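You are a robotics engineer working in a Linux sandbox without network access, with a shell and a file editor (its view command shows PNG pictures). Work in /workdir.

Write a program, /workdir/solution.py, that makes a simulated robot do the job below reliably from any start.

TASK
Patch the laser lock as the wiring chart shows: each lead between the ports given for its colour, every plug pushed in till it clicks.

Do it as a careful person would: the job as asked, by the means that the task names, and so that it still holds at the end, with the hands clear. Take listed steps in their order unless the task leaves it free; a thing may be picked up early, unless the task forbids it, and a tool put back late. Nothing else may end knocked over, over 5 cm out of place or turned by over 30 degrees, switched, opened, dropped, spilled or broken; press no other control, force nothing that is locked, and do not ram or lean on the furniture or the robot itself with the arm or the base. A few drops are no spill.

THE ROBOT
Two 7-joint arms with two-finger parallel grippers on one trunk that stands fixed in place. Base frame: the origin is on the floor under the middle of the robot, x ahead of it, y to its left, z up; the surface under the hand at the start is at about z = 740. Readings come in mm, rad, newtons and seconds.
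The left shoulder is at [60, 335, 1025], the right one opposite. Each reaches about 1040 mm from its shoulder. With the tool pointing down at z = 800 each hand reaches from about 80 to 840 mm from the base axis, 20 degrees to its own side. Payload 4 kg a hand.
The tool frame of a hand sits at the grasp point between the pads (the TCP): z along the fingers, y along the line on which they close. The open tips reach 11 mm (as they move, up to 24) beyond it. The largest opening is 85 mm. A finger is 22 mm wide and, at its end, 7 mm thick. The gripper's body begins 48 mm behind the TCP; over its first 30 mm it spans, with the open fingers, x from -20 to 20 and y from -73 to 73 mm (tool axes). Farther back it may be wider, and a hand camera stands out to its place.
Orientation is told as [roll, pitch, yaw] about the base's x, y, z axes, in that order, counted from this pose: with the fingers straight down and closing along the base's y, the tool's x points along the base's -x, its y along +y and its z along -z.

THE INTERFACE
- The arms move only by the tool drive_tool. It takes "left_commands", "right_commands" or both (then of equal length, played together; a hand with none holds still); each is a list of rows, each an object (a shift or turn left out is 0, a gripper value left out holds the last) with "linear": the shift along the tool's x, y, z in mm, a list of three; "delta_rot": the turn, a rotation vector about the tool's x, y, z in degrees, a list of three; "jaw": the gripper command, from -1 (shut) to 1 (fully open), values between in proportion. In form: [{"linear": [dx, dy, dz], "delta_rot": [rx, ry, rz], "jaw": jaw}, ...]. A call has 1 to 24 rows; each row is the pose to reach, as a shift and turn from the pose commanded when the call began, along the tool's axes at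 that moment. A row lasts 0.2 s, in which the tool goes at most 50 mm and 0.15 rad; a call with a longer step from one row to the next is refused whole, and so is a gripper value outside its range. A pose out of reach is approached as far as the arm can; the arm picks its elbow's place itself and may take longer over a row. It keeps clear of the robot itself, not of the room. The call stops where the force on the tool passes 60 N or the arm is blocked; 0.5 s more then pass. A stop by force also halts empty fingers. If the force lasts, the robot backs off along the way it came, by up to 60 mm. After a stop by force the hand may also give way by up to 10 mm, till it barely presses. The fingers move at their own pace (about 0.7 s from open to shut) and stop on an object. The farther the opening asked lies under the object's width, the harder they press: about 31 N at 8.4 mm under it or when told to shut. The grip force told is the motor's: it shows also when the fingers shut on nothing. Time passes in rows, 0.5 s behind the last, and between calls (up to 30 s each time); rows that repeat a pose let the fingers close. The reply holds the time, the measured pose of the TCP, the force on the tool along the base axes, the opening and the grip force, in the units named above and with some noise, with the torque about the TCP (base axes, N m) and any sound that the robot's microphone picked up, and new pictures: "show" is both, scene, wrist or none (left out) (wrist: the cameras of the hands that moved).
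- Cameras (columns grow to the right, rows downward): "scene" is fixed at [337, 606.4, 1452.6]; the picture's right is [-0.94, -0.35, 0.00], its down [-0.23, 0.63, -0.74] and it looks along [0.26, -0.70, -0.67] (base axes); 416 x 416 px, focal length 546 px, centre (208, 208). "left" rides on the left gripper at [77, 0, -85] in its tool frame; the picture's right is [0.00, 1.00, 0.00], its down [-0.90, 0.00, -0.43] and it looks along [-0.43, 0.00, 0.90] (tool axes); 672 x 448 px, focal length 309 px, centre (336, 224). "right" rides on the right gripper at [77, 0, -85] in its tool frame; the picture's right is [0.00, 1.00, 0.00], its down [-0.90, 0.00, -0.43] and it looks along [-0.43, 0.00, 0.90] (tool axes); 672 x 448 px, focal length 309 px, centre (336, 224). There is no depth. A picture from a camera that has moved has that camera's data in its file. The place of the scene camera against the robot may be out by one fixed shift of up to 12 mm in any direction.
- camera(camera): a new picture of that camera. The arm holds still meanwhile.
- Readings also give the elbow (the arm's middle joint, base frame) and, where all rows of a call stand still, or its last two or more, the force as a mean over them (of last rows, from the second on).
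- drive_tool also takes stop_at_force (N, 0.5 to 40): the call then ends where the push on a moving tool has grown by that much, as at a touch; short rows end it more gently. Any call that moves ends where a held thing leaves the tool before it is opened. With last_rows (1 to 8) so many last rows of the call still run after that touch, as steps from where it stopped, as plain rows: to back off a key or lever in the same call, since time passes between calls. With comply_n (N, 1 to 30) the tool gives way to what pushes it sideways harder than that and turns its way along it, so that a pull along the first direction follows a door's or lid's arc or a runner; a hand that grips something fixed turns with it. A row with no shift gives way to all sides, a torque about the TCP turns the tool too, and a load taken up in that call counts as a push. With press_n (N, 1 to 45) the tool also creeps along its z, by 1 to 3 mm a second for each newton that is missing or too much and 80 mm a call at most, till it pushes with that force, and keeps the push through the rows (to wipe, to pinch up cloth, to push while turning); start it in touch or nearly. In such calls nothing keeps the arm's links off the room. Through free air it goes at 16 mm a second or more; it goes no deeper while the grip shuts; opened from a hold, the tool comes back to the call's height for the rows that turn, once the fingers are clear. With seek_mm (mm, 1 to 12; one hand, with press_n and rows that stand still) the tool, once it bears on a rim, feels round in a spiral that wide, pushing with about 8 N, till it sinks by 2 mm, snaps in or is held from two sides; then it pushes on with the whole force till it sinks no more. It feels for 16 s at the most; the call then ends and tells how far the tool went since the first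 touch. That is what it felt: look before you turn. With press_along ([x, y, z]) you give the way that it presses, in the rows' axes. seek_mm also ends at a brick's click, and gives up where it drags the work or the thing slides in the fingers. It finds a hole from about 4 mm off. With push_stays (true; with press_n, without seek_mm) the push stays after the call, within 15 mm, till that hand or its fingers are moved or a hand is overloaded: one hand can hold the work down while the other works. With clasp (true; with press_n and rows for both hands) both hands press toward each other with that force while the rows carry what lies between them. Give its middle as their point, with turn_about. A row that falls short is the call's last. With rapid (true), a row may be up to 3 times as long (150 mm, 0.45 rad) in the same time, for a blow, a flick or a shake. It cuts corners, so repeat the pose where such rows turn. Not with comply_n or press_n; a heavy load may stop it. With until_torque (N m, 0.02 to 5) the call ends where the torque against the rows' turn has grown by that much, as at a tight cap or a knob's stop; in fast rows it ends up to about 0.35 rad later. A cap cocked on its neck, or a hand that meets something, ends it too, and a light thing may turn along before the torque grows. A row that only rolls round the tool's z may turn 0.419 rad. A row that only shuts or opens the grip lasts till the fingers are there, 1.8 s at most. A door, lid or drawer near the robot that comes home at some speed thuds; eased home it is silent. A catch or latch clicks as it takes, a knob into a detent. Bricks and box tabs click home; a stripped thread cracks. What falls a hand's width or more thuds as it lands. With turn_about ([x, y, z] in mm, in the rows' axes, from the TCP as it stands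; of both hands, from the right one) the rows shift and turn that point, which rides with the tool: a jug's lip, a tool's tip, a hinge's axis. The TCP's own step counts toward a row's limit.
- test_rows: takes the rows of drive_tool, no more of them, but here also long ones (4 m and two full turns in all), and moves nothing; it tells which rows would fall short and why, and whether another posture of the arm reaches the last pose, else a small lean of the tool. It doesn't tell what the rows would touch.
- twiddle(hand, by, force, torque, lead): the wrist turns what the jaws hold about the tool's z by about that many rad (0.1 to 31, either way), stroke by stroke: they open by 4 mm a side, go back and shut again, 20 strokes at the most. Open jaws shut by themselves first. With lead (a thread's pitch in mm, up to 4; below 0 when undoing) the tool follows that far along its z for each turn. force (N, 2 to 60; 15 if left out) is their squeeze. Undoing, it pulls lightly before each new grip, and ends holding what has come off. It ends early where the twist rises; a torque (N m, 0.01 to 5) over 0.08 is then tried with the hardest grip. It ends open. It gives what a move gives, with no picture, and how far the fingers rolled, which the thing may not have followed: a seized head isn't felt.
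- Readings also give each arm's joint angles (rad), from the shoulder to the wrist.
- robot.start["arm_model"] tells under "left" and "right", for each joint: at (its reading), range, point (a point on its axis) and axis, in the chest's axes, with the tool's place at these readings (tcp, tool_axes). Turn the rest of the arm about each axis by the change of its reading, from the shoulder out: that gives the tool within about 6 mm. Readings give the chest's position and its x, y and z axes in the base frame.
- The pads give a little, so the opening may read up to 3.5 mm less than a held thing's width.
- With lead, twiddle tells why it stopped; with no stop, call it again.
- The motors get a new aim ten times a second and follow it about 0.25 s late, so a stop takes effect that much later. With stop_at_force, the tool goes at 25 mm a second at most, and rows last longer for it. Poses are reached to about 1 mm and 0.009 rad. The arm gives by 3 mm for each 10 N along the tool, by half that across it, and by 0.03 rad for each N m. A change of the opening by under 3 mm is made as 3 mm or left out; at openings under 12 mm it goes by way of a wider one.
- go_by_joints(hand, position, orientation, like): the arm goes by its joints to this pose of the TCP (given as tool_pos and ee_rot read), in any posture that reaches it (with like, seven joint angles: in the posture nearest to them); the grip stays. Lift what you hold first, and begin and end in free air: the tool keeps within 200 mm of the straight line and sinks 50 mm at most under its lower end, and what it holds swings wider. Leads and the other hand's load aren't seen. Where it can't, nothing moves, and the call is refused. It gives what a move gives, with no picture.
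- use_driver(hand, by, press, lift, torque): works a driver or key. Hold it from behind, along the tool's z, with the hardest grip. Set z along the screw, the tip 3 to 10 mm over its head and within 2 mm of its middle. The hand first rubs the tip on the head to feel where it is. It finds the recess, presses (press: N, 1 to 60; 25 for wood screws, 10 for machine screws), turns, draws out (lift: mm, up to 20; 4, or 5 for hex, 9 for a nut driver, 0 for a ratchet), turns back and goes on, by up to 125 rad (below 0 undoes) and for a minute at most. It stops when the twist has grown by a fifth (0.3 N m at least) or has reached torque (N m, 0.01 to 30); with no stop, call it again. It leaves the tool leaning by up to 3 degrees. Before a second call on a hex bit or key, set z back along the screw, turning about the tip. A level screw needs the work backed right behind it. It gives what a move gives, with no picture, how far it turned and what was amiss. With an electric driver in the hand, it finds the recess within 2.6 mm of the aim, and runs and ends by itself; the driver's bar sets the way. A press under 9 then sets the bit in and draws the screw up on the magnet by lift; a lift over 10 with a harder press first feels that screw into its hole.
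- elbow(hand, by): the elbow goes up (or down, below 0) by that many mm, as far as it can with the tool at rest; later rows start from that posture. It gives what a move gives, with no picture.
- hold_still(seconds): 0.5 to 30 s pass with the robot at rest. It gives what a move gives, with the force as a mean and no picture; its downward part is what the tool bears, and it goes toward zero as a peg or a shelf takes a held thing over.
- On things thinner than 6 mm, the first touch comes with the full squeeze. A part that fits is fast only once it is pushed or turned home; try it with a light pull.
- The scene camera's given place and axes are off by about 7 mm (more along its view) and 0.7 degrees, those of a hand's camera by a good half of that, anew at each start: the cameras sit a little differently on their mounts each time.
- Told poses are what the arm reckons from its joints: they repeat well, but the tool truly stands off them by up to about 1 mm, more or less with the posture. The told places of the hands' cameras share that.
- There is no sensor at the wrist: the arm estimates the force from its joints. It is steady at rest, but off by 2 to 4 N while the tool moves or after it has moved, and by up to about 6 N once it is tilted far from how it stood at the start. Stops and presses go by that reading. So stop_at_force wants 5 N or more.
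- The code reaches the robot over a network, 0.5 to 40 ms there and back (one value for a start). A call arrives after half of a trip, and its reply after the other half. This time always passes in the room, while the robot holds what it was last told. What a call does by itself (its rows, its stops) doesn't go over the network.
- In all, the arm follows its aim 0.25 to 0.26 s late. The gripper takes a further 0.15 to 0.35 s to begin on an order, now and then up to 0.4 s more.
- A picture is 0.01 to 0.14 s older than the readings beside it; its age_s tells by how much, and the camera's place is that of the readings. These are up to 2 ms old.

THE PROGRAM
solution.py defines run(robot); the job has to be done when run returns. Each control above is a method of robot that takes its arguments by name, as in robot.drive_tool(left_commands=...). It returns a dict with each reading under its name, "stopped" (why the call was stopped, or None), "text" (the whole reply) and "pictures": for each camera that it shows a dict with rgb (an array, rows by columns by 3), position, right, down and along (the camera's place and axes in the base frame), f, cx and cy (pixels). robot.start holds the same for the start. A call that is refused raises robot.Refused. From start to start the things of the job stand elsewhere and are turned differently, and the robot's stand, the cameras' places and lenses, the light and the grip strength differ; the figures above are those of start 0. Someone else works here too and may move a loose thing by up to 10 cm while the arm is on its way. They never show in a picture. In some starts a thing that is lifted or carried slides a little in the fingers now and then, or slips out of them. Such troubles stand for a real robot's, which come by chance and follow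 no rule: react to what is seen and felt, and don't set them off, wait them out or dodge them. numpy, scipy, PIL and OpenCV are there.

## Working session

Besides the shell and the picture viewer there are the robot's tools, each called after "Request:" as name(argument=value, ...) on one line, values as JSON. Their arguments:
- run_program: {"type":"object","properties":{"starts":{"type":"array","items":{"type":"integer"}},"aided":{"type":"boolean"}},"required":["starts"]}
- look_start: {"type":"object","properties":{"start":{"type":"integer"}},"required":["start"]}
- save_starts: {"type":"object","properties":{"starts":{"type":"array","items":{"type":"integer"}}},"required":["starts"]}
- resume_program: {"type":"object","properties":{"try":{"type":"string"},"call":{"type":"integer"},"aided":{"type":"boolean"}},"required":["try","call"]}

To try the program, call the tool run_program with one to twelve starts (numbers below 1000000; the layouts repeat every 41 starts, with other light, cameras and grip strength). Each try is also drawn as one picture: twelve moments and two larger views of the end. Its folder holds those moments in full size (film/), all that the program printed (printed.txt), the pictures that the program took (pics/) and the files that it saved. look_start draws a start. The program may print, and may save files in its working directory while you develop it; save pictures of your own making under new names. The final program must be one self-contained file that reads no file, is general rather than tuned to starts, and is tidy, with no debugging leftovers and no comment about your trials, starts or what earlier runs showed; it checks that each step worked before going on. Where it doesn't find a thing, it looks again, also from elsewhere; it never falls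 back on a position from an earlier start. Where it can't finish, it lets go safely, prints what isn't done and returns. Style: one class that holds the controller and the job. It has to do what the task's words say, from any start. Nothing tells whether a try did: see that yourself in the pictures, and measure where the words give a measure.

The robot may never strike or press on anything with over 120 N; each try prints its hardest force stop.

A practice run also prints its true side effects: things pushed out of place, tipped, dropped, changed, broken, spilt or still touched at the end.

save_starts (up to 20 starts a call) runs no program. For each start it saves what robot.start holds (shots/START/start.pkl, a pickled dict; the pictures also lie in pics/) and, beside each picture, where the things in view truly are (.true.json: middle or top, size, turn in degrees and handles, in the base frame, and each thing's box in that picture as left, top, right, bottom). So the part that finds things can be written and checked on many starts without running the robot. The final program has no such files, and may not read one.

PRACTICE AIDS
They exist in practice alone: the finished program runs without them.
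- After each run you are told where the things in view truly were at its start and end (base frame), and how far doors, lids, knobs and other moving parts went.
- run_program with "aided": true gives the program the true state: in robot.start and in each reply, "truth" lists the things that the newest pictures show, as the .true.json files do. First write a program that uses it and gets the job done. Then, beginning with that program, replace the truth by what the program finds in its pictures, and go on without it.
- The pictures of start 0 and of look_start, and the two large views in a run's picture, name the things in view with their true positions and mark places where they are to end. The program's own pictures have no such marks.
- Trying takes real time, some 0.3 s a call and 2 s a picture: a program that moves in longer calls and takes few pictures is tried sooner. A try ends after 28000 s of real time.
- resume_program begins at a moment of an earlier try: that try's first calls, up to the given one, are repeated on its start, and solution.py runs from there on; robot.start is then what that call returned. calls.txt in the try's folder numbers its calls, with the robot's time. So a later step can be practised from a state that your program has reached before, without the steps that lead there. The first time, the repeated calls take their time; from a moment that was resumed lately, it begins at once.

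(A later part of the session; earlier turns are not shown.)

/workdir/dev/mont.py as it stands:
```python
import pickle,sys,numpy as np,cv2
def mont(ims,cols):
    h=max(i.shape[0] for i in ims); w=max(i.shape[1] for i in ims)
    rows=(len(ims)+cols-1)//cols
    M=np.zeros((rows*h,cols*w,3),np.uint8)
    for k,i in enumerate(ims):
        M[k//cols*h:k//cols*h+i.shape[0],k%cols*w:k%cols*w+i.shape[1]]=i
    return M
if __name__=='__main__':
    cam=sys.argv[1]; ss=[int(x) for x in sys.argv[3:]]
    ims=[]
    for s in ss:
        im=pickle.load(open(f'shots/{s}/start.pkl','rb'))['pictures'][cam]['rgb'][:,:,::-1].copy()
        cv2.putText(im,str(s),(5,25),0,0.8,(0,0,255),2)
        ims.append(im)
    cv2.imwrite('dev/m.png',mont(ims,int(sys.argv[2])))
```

View /workdir/start0/pics/000_scene.png

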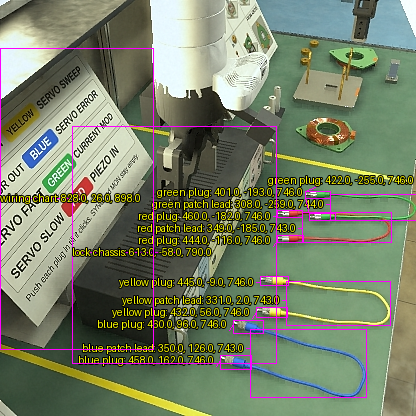

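```bash
cd /workdir; cat > dev/showD.py <<'E'
import pickle,sys,cv2
sys.path.insert(0,'dev')
from mont import mont
D=pickle.load(open(f'runs/008_start{sys.argv[1]}/D.pkl','rb'))
idx=[int(x) for x in sys.argv[2:]]
print([(i,d['tag'],d['hand'][0]) for i,d in enumerate(D)])
ims=[]
for i in idx:
    im=D[i]['pic']['rgb'][::-1,::-1,::-1].copy(); cv2.putText(im,f"{i} {D[i]['tag']}",(5,20),0,0.6,(0,0,255),2); ims.append(im)
cv2.imwrite('dev/m.png',mont(ims,3))
E
python3 dev/showD.py 2 0 1 2 4 5 6 7 8 9; python3 -c "
import pickle
D=pickle.load(open('/workdir/runs/008_start2/D.pkl','rb'))
for t in D[5]['truth']: print(t)
print(D[5]['pic'].keys())
"
```

```text
[(0, 'find', 'r'), (1, 'cal', 'r'), (2, 'cal', 'r'), (3, 'cal', 'r'), (4, 'cal', 'r'), (5, 'survey', 'r'), (6, 'top', 'r'), (7, 'pre', 'r'), (8, 'top', 'r'), (9, 'pre', 'r'), (10, 'chart', 'r'), (11, 'cal', 'l'), (12, 'cal', 'l'), (13, 'cal', 'l'), (14, 'cal', 'l'), (15, 'survey', 'l'), (16, 'top', 'l'), (17, 'pre', 'l'), (18, 'top', 'l'), (19, 'pre', 'l')]
{'name': 'yellow patch lead', 'centre': [353.0, 84.0, 743.0], 'corners': [[290.0, 58.0, 742.0], [440.0, 47.0, 746.0], [443.0, 113.0, 746.0], [290.0, 111.0, 742.0]], 'top_z': 747.0}
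{'name': 'yellow plug', 'centre': [464.0, 112.0, 746.0], 'size': [13.0, 13.0, 48.0], 'yaw': -93.0, 'tilt': 90, 'foot_top_z': [740.0, 753.0]}
{'name': 'yellow plug', 'centre': [461.0, 46.0, 746.0], 'size': [13.0, 13.0, 48.0], 'yaw': -93.0, 'tilt': 90, 'foot_top_z': [740.0, 753.0]}
{'name': 'blue patch lead', 'centre': [249.0, 161.0, 741.0], 'corners': [[187.0, 189.0, 736.0], [185.0, 136.0, 737.0], [337.0, 129.0, 746.0], [337.0, 195.0, 746.0]], 'top_z': 747.0}
{'name': 'blue plug', 'centre': [358.0, 195.0, 746.0], 'size': [13.0, 13.0, 48.0], 'yaw': -90.0, 'tilt': 90, 'foot_top_z': [740.0, 753.0]}
{'name': 'blue plug', 'centre': [359.0, 130.0, 746.0], 'size': [13.0, 13.0, 48.0], 'yaw': -90.0, 'tilt': 90, 'foot_top_z': [740.0, 753.0]}
{'name': 'green patch lead', 'centre': [300.0, -99.0, 743.0], 'corners': [[235.0, -97.0, 742.0], [249.0, -145.0, 742.0], [394.0, -97.0, 746.0], [369.0, -36.0, 747.0]], 'top_z': 747.0}
{'name': 'green plug', 'centre': [389.0, -28.0, 747.0], 'size': [13.0, 13.0, 48.0], 'yaw': -67.0, 'tilt': 89, 'foot_top_z': [740.0, 754.0]}
{'name': 'green plug', 'centre': [414.0, -89.0, 746.0], 'size': [13.0, 13.0, 48.0], 'yaw': -68.0, 'tilt': 90, 'foot_top_z': [740.0, 753.0]}
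{'name': 'red patch lead', 'centre': [380.0, -20.0, 743.0], 'corners': [[307.0, -34.0, 742.0], [463.0, -63.0, 746.0], [471.0, 3.0, 746.0], [317.0, 7.0, 742.0]], 'top_z': 747.0}
{'name': 'red plug', 'centre': [492.0, 1.0, 746.0], 'size': [13.0, 13.0, 48.0], 'yaw': -97.0, 'tilt': 90, 'foot_top_z': [740.0, 753.0]}
{'name': 'red plug', 'centre': [485.0, -65.0, 746.0], 'size': [13.0, 13.0, 48.0], 'yaw': -97.0, 'tilt': 90, 'foot_top_z': [740.0, 753.0]}
{'name': 'lock chassis', 'centre': [626.0, 31.0, 790.0], 'size': [504.0, 185.0, 100.0], 'yaw': -90.0, 'tilt': 0, 'foot_top_z': [740.0, 840.0]}
{'name': 'coil spacer', 'centre': [580.0, -337.0, 779.0], 'size': [16.0, 15.0, 62.0], 'yaw': -90.0, 'tilt': 0, 'foot_top_z': [748.0, 810.0]}
{'name': 'steel nozzle', 'centre': [415.0, 460.0, 762.0], 'size': [35.0, 35.0, 44.0], 'yaw': -90.0, 'tilt': 0, 'foot_top_z': [740.0, 784.0]}
{'name': 'heat shield', 'centre': [540.0, 485.0, 797.0], 'size': [76.0, 76.0, 115.0], 'yaw': -90.0, 'tilt': 0, 'foot_top_z': [740.0, 855.0]}
dict_keys(['position', 'right', 'down', 'along', 'f', 'cx', 'cy', 'age_s', 'rgb'])
```

View /workdir/dev/m.png

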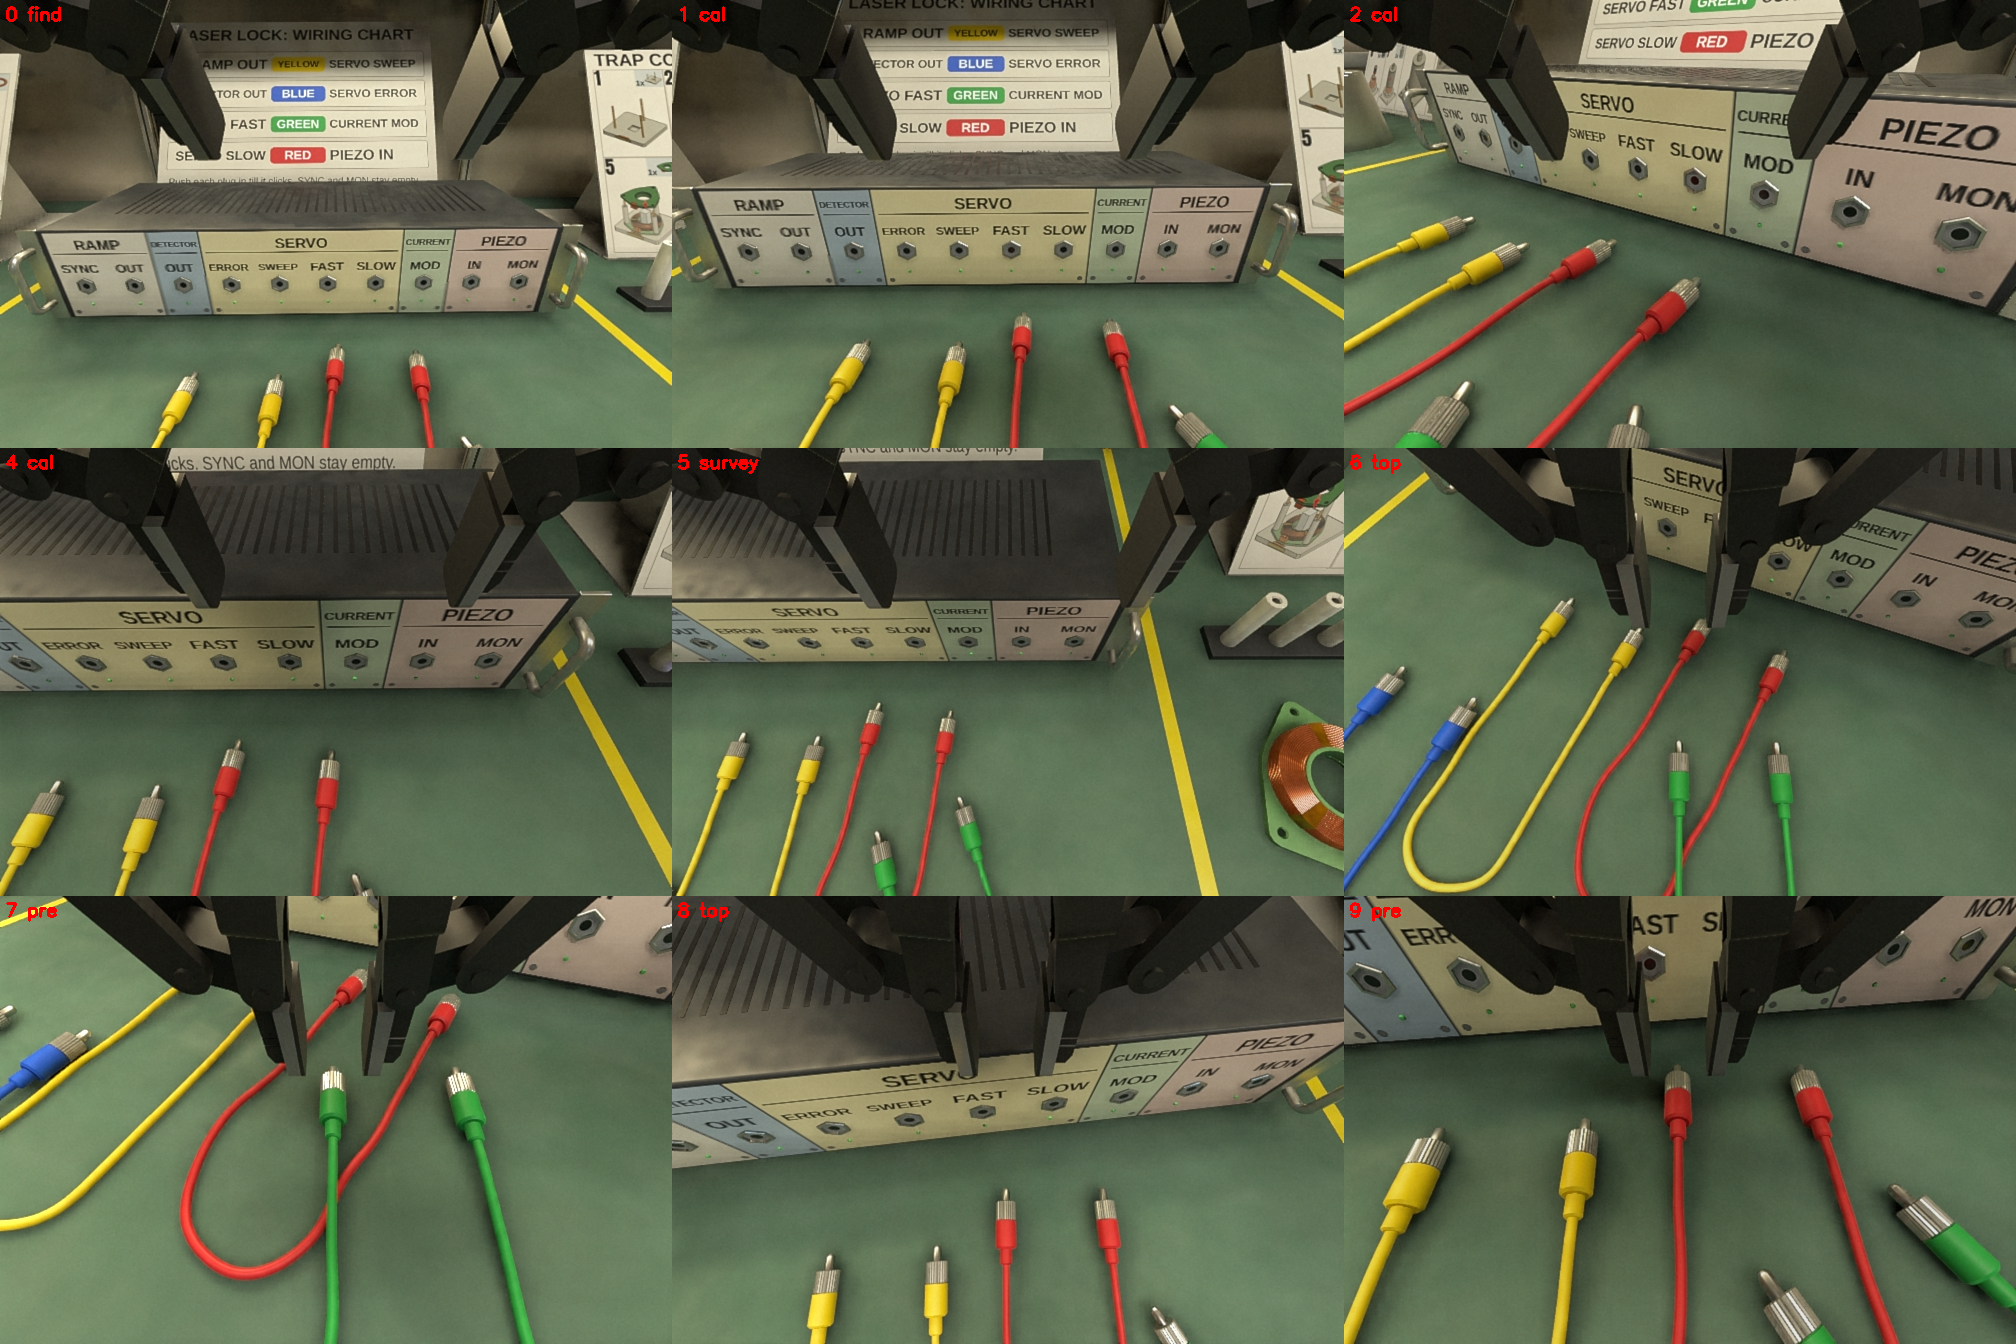

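```bash
cd /workdir; ls shots/0 shots/0/pics; cat > dev/lay.py <<'E'
import json,glob,numpy as np,cv2,sys
sys.path.insert(0,'dev')
from mont import mont
COL={'red':(0,0,255),'green':(0,200,0),'blue':(255,100,0),'yellow':(0,210,230)}
def things(s):
    T={}
    out=[]
    for f in glob.glob(f'shots/{s}/**/*.true.json',recursive=True):
        j=json.load(open(f))
        L=j if isinstance(j,list) else j.get('things',j)
        for t in L:
            key=(t['name'],tuple(t.get('centre',t.get('top',[0]))))
            T[key]=t
    return list(T.values())
def draw(T,s,sc=0.38):
    W,H=int(1200*sc),int(620*sc)
    im=np.full((H,W,3),255,np.uint8)
    P=lambda x,y:(int((600-y)*sc),int((780-x)*sc))
    for t in T:
        n=t['name']; c=t.get('centre')
        col=COL.get(n.split()[0],(80,80,80))
        if 'corners' in t:
            cv2.polylines(im,[np.array([P(*q[:2]) for q in t['corners']])],True,col,1)
        elif 'plug' in n:
            a=np.radians(t['yaw']+90); d=np.array([np.cos(a),np.sin(a)])
            cv2.line(im,P(*(c[:2]-d*20)),P(*(c[:2]+d*20)),col,4)
        elif c and 'size' in t:
            a=np.radians(t['yaw']); u=np.array([np.cos(a),np.sin(a)]); v=np.array([-u[1],u[0]]); sx,sy=t['size'][:2]
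            cv2.polylines(im,[np.array([P(*(c[:2]+i*u*sx/2+j*v*sy/2)) for i,j in((1,1),(1,-1),(-1,-1),(-1,1))])],True,col,1)
    cv2.putText(im,str(s),(3,18),0,0.6,(0,0,0),2); cv2.rectangle(im,(0,0),(W-1,H-1),(0,0,0),1)
    return im
if __name__=='__main__':
    cv2.imwrite('dev/m.png',mont([draw(things(s),s) for s in range(20)],4))
    cv2.imwrite('dev/m1.png',mont([draw(things(s),s) for s in range(20,40)],4))
E
python3 dev/lay.py
```

```text
shots/0:
pics
start.pkl

shots/0/pics:
000_left.json
000_left.png
000_left.true.json
000_right.json
000_right.png
000_right.true.json
000_scene.json
000_scene.png
000_scene.true.json
```

View /workdir/dev/m.png

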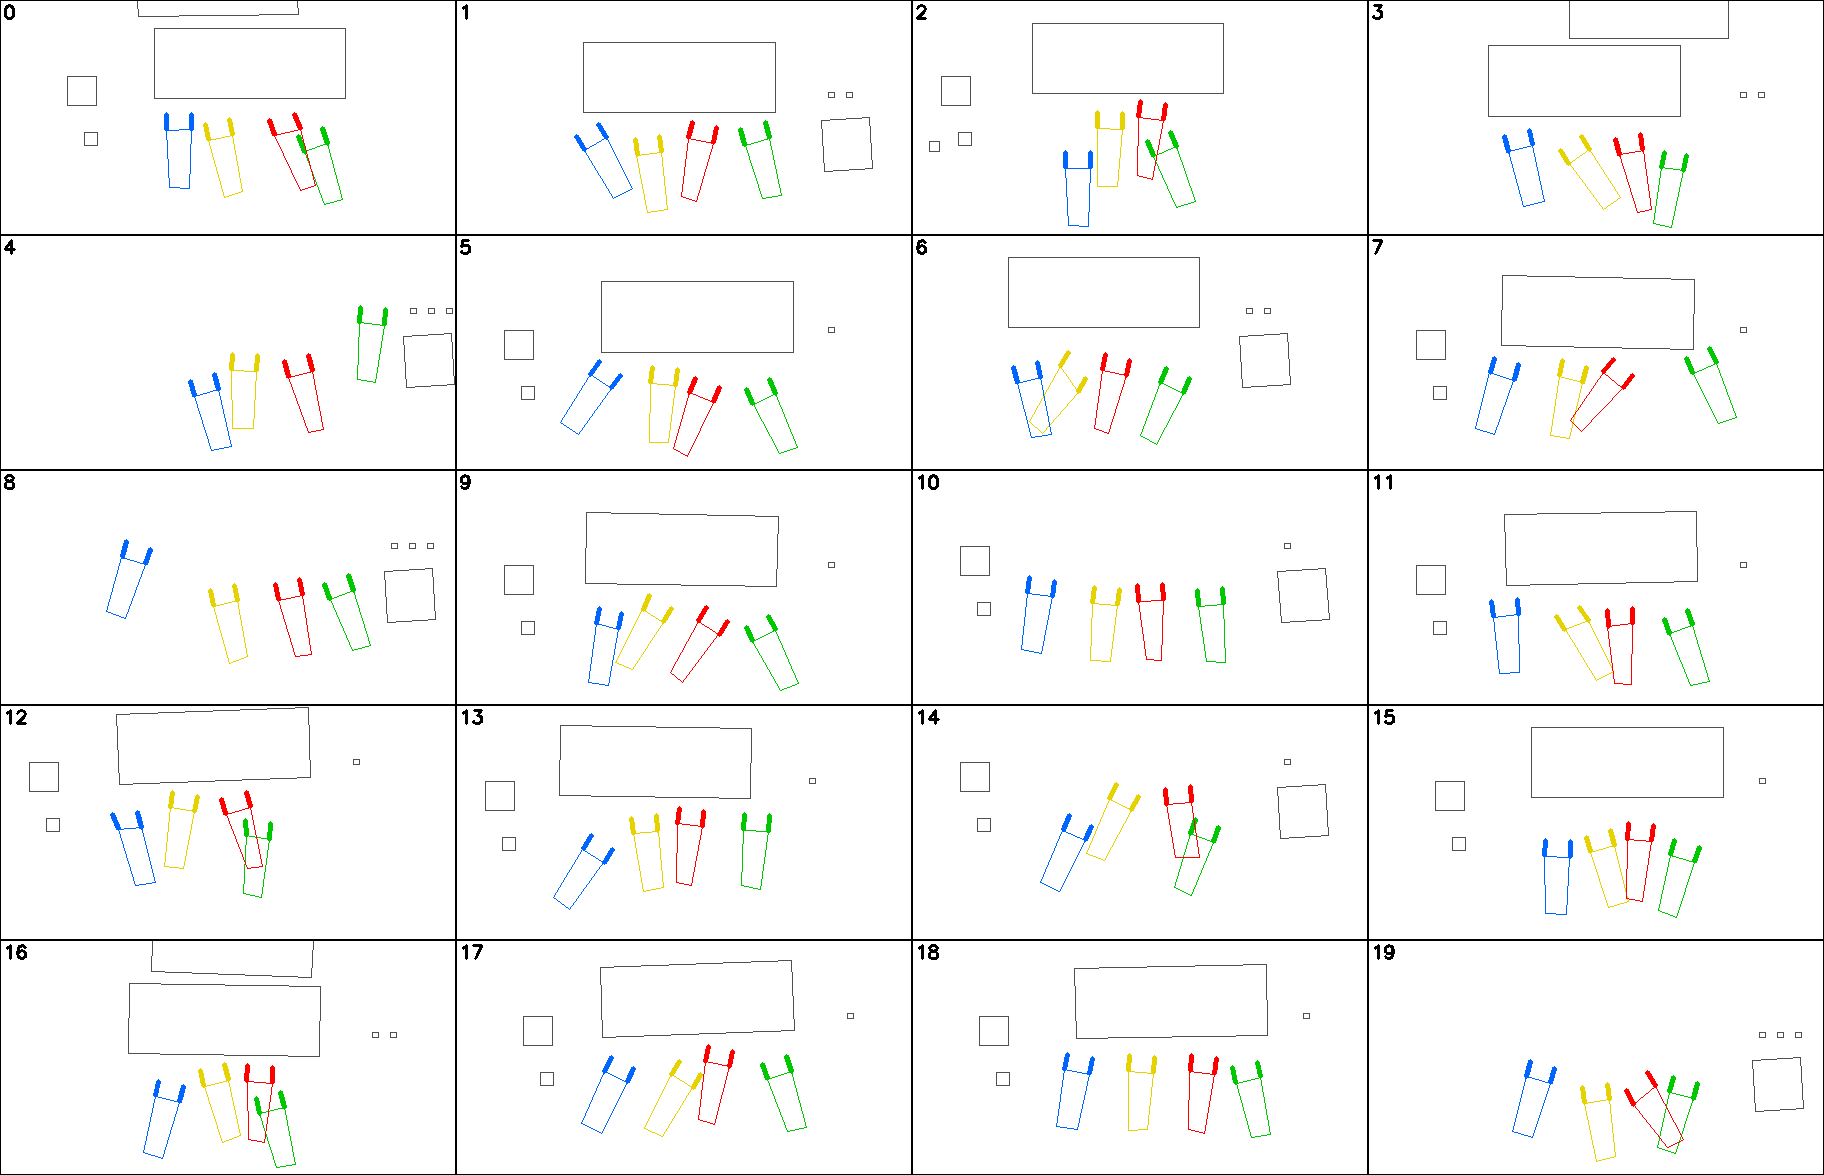

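View /workdir/dev/m1.png

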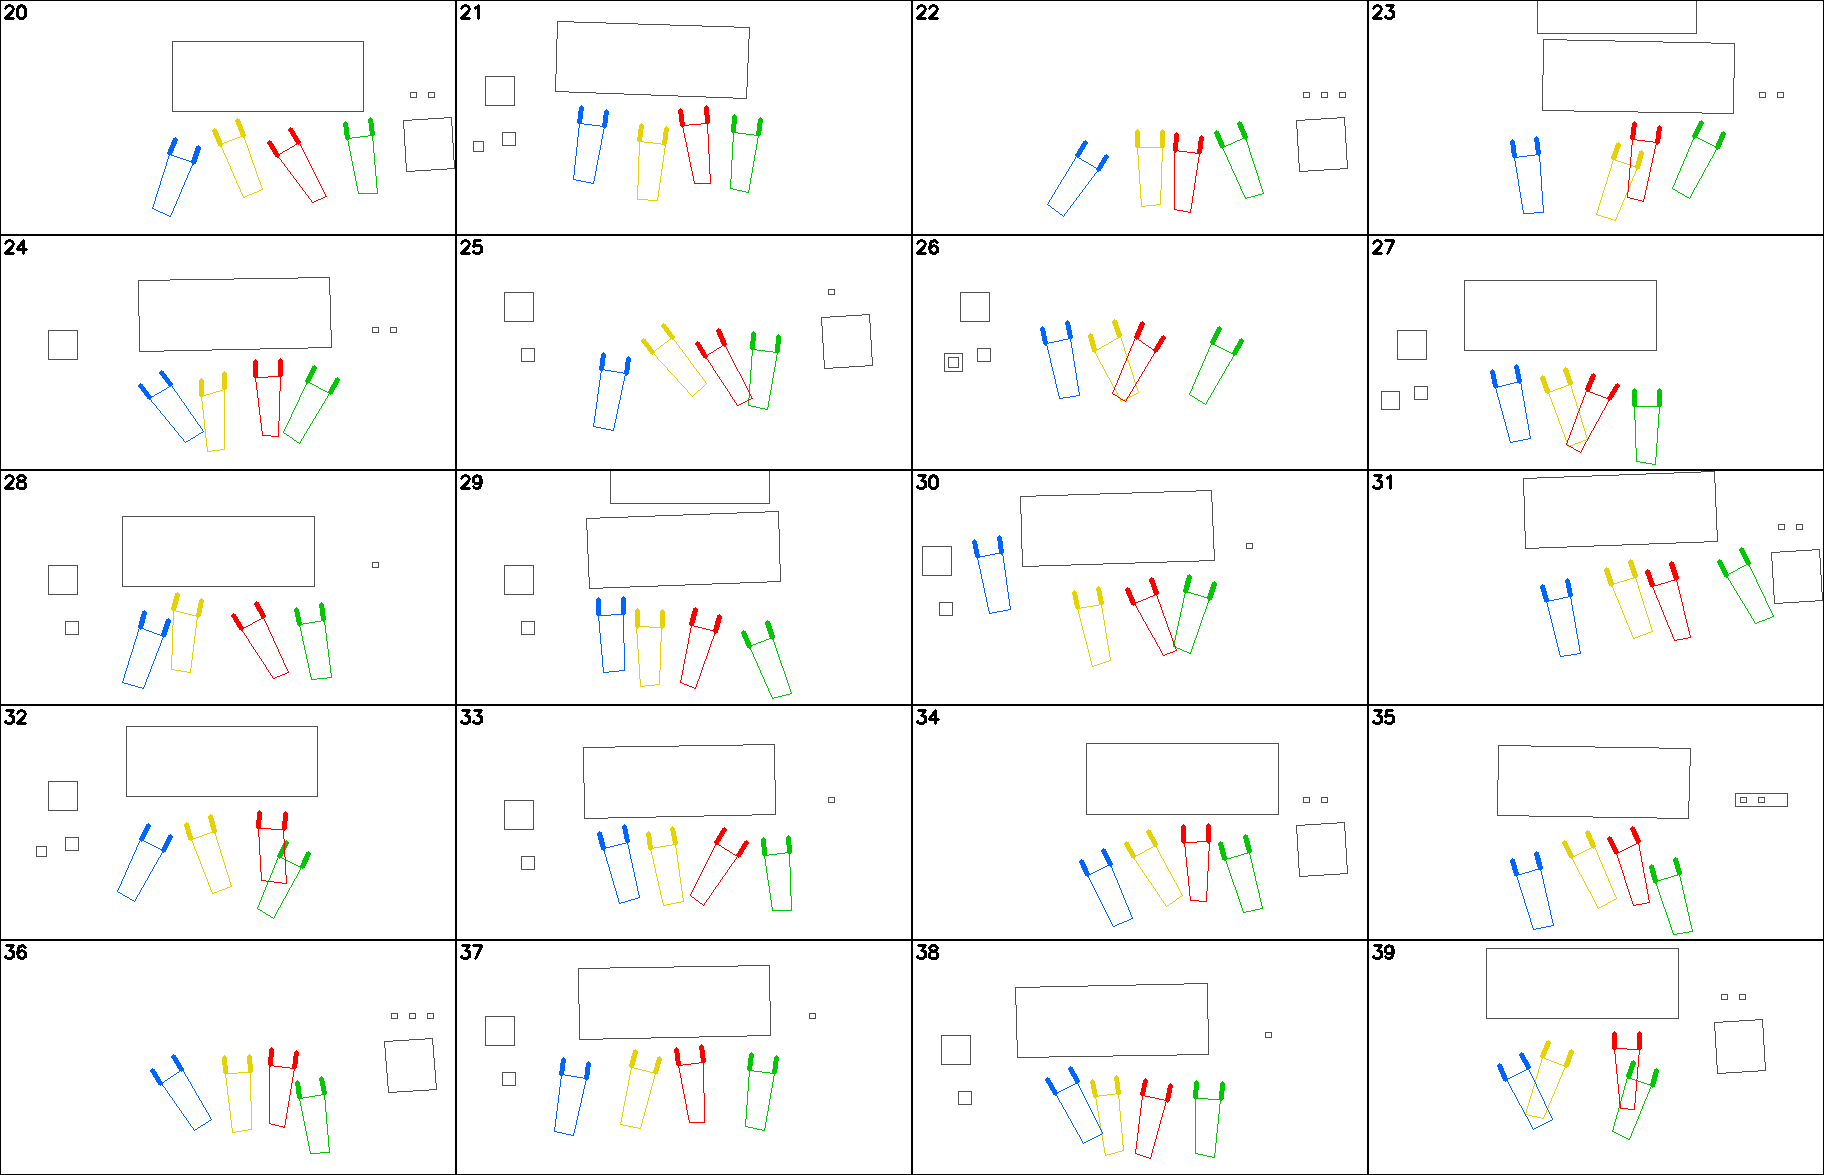

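```bash
cd /workdir; ls runs/005_start0 runs/005_start0/pics runs/006_start0 runs/006_start0/pics runs/007_start0 ; cat runs/005_start0/calls.txt | cut -c1-150
```

```text
runs/005_start0:
1.pkl
10.pkl
2.pkl
3.pkl
4.pkl
5.pkl
6.pkl
7.pkl
8.pkl
9.pkl
calls.txt
film
film.png
pics
printed.txt
solution.py

runs/005_start0/pics:
000_left.json
000_left.png
000_right.json
000_right.png
000_scene.json
000_scene.png
008_right.json
008_right.png
011_right.json
011_right.png
013_right.json
013_right.png
015_right.json
015_right.png
017_right.json
017_right.png
020_right.json
020_right.png
034_right.json
034_right.png
038_right.json
038_right.png
040_right.json
040_right.png
041_scene.json
041_scene.png

runs/006_start0:
1.pkl
10.pkl
11.pkl
2.pkl
3.pkl
4.pkl
5.pkl
6.pkl
7.pkl
8.pkl
9.pkl
calls.txt
film
film.png
pics
printed.txt
solution.py

runs/006_start0/pics:
025_right.json
025_right.png
027_right.json
027_right.png
030_right.json
030_right.png
032_right.json
032_right.png
034_right.json
034_right.png
037_right.json
037_right.png
039_right.json
039_right.png
041_right.json
041_right.png
044_right.json
044_right.png
046_right.json
046_right.png
051_right.json
051_right.png

runs/007_start0:
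1.pkl
10.pkl
11.pkl
12.pkl
13.pkl
14.pkl
2.pkl
3.pkl
4.pkl
5.pkl
6.pkl
7.pkl
8.pkl
9.pkl
calls.txt
film
film.png
pics
printed.txt
solution.py
1 1.8 s drive_tool
2 4.3 s drive_tool
3 5.6 s drive_tool
4 8.2 s drive_tool
5 8.9 s drive_tool
6 10.0 s drive_tool
7 10.1 s camera
8 11.8 s drive_tool
9 11.9 s camera
10 14.0 s drive_tool
11 14.0 s camera
12 15.2 s drive_tool
13 15.2 s camera
14 16.4 s drive_tool
15 16.4 s camera
16 18.0 s drive_tool
17 18.0 s camera
18 20.4 s drive_tool
19 22.1 s drive_tool
20 23.8 s drive_tool
21 25.6 s drive_tool
22 27.3 s drive_tool
23 29.0 s drive_tool
24 30.8 s drive_tool
25 32.5 s drive_tool
26 34.2 s drive_tool
27 36.0 s drive_tool
28 36.0 s camera
29 38.0 s drive_tool
30 39.5 s drive_tool
31 39.6 s camera
32 40.9 s drive_tool
33 41.0 s camera
34 41.0 s camera
```

```bash
cd /workdir; python3 - <<'E'
import cv2,sys
sys.path.insert(0,'dev')
from mont import mont
ims=[]
for f in ['005_start0/pics/008','005_start0/pics/011','005_start0/pics/013','005_start0/pics/015','005_start0/pics/017','005_start0/pics/020','005_start0/pics/034','005_start0/pics/038']:
    im=cv2.imread(f'runs/{f}_right.png')[::-1,::-1][40:290,256:416]
    im=cv2.resize(im,None,fx=3,fy=3,interpolation=cv2.INTER_CUBIC); cv2.putText(im,f[-3:],(5,20),0,0.7,(0,0,255),2); ims.append(im)
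cv2.imwrite('dev/m.png',mont(ims,4))
E
sed -n '/^def run/,$p' runs/005_start0/solution.py
```

```text
def run(robot):
    b=B(robot); h='right'
    b.move('left',[420,300,1000],ori()); 
    T=12
    b.move(h,[480,-60,800],ori(0,0),jaw=-0.5)
    b.move(h,[480,-60,770],ori(0,0),hold=3)
    b.move(h,[480,-60,755],ori(0,0),step=1,stop_at_force=5,v=True)
    b.move(h,[480,-60,800],ori(0,0))
    R=ori(11,T); g=np.array([445,-9,746.5])+np.array([np.cos(.19),np.sin(.19),0])*-5
    tcp=g-R@np.array([2,0,19.5])
    b.move(h,tcp+[0,0,50],R,jaw=-0.45); b.pic(h)
    b.move(h,tcp,R,step=15,hold=2); b.pic(h)
    b.move(h,jaw=-1,hold=4,v=True); print(plugs(b.pic(h)))
    b.move(h,tcp+[0,0,40],step=15); print(plugs(b.pic(h)))
    R=ori(0.5,T); a=np.array([1,0.009,0]); port=np.array([545.2,-35,783.6])
    at=lambda d: port+a*(d-29)-R@np.array([2,0,19.5])
    b.move(h,at(-30),R,step=20); print(plugs(b.pic(h)))
    b.move(h,at(-6),R,step=10,hold=2); print(plugs(b.pic(h)))
    for d in range(-1,19,2):
        o=b.move(h,at(d),R,step=1,hold=3)
        print(d,[l for l in o['text'].split('\n') if not l.startswith(('left','right','chest','time'))], o['right_ft_torque'])
        if o['stopped'] or o['right_contact_force'][0]<-40: break
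    print(plugs(b.pic(h)))
    b.move(h,jaw=-0.5,hold=3,v=True)
    b.move(h,at(-5)+[0,0,60],R,step=15); print(plugs(b.pic(h)))
    b.move(h,[420,-20,950],ori(0,0)); print(plugs(b.pic(h))); b.pic('scene')
```

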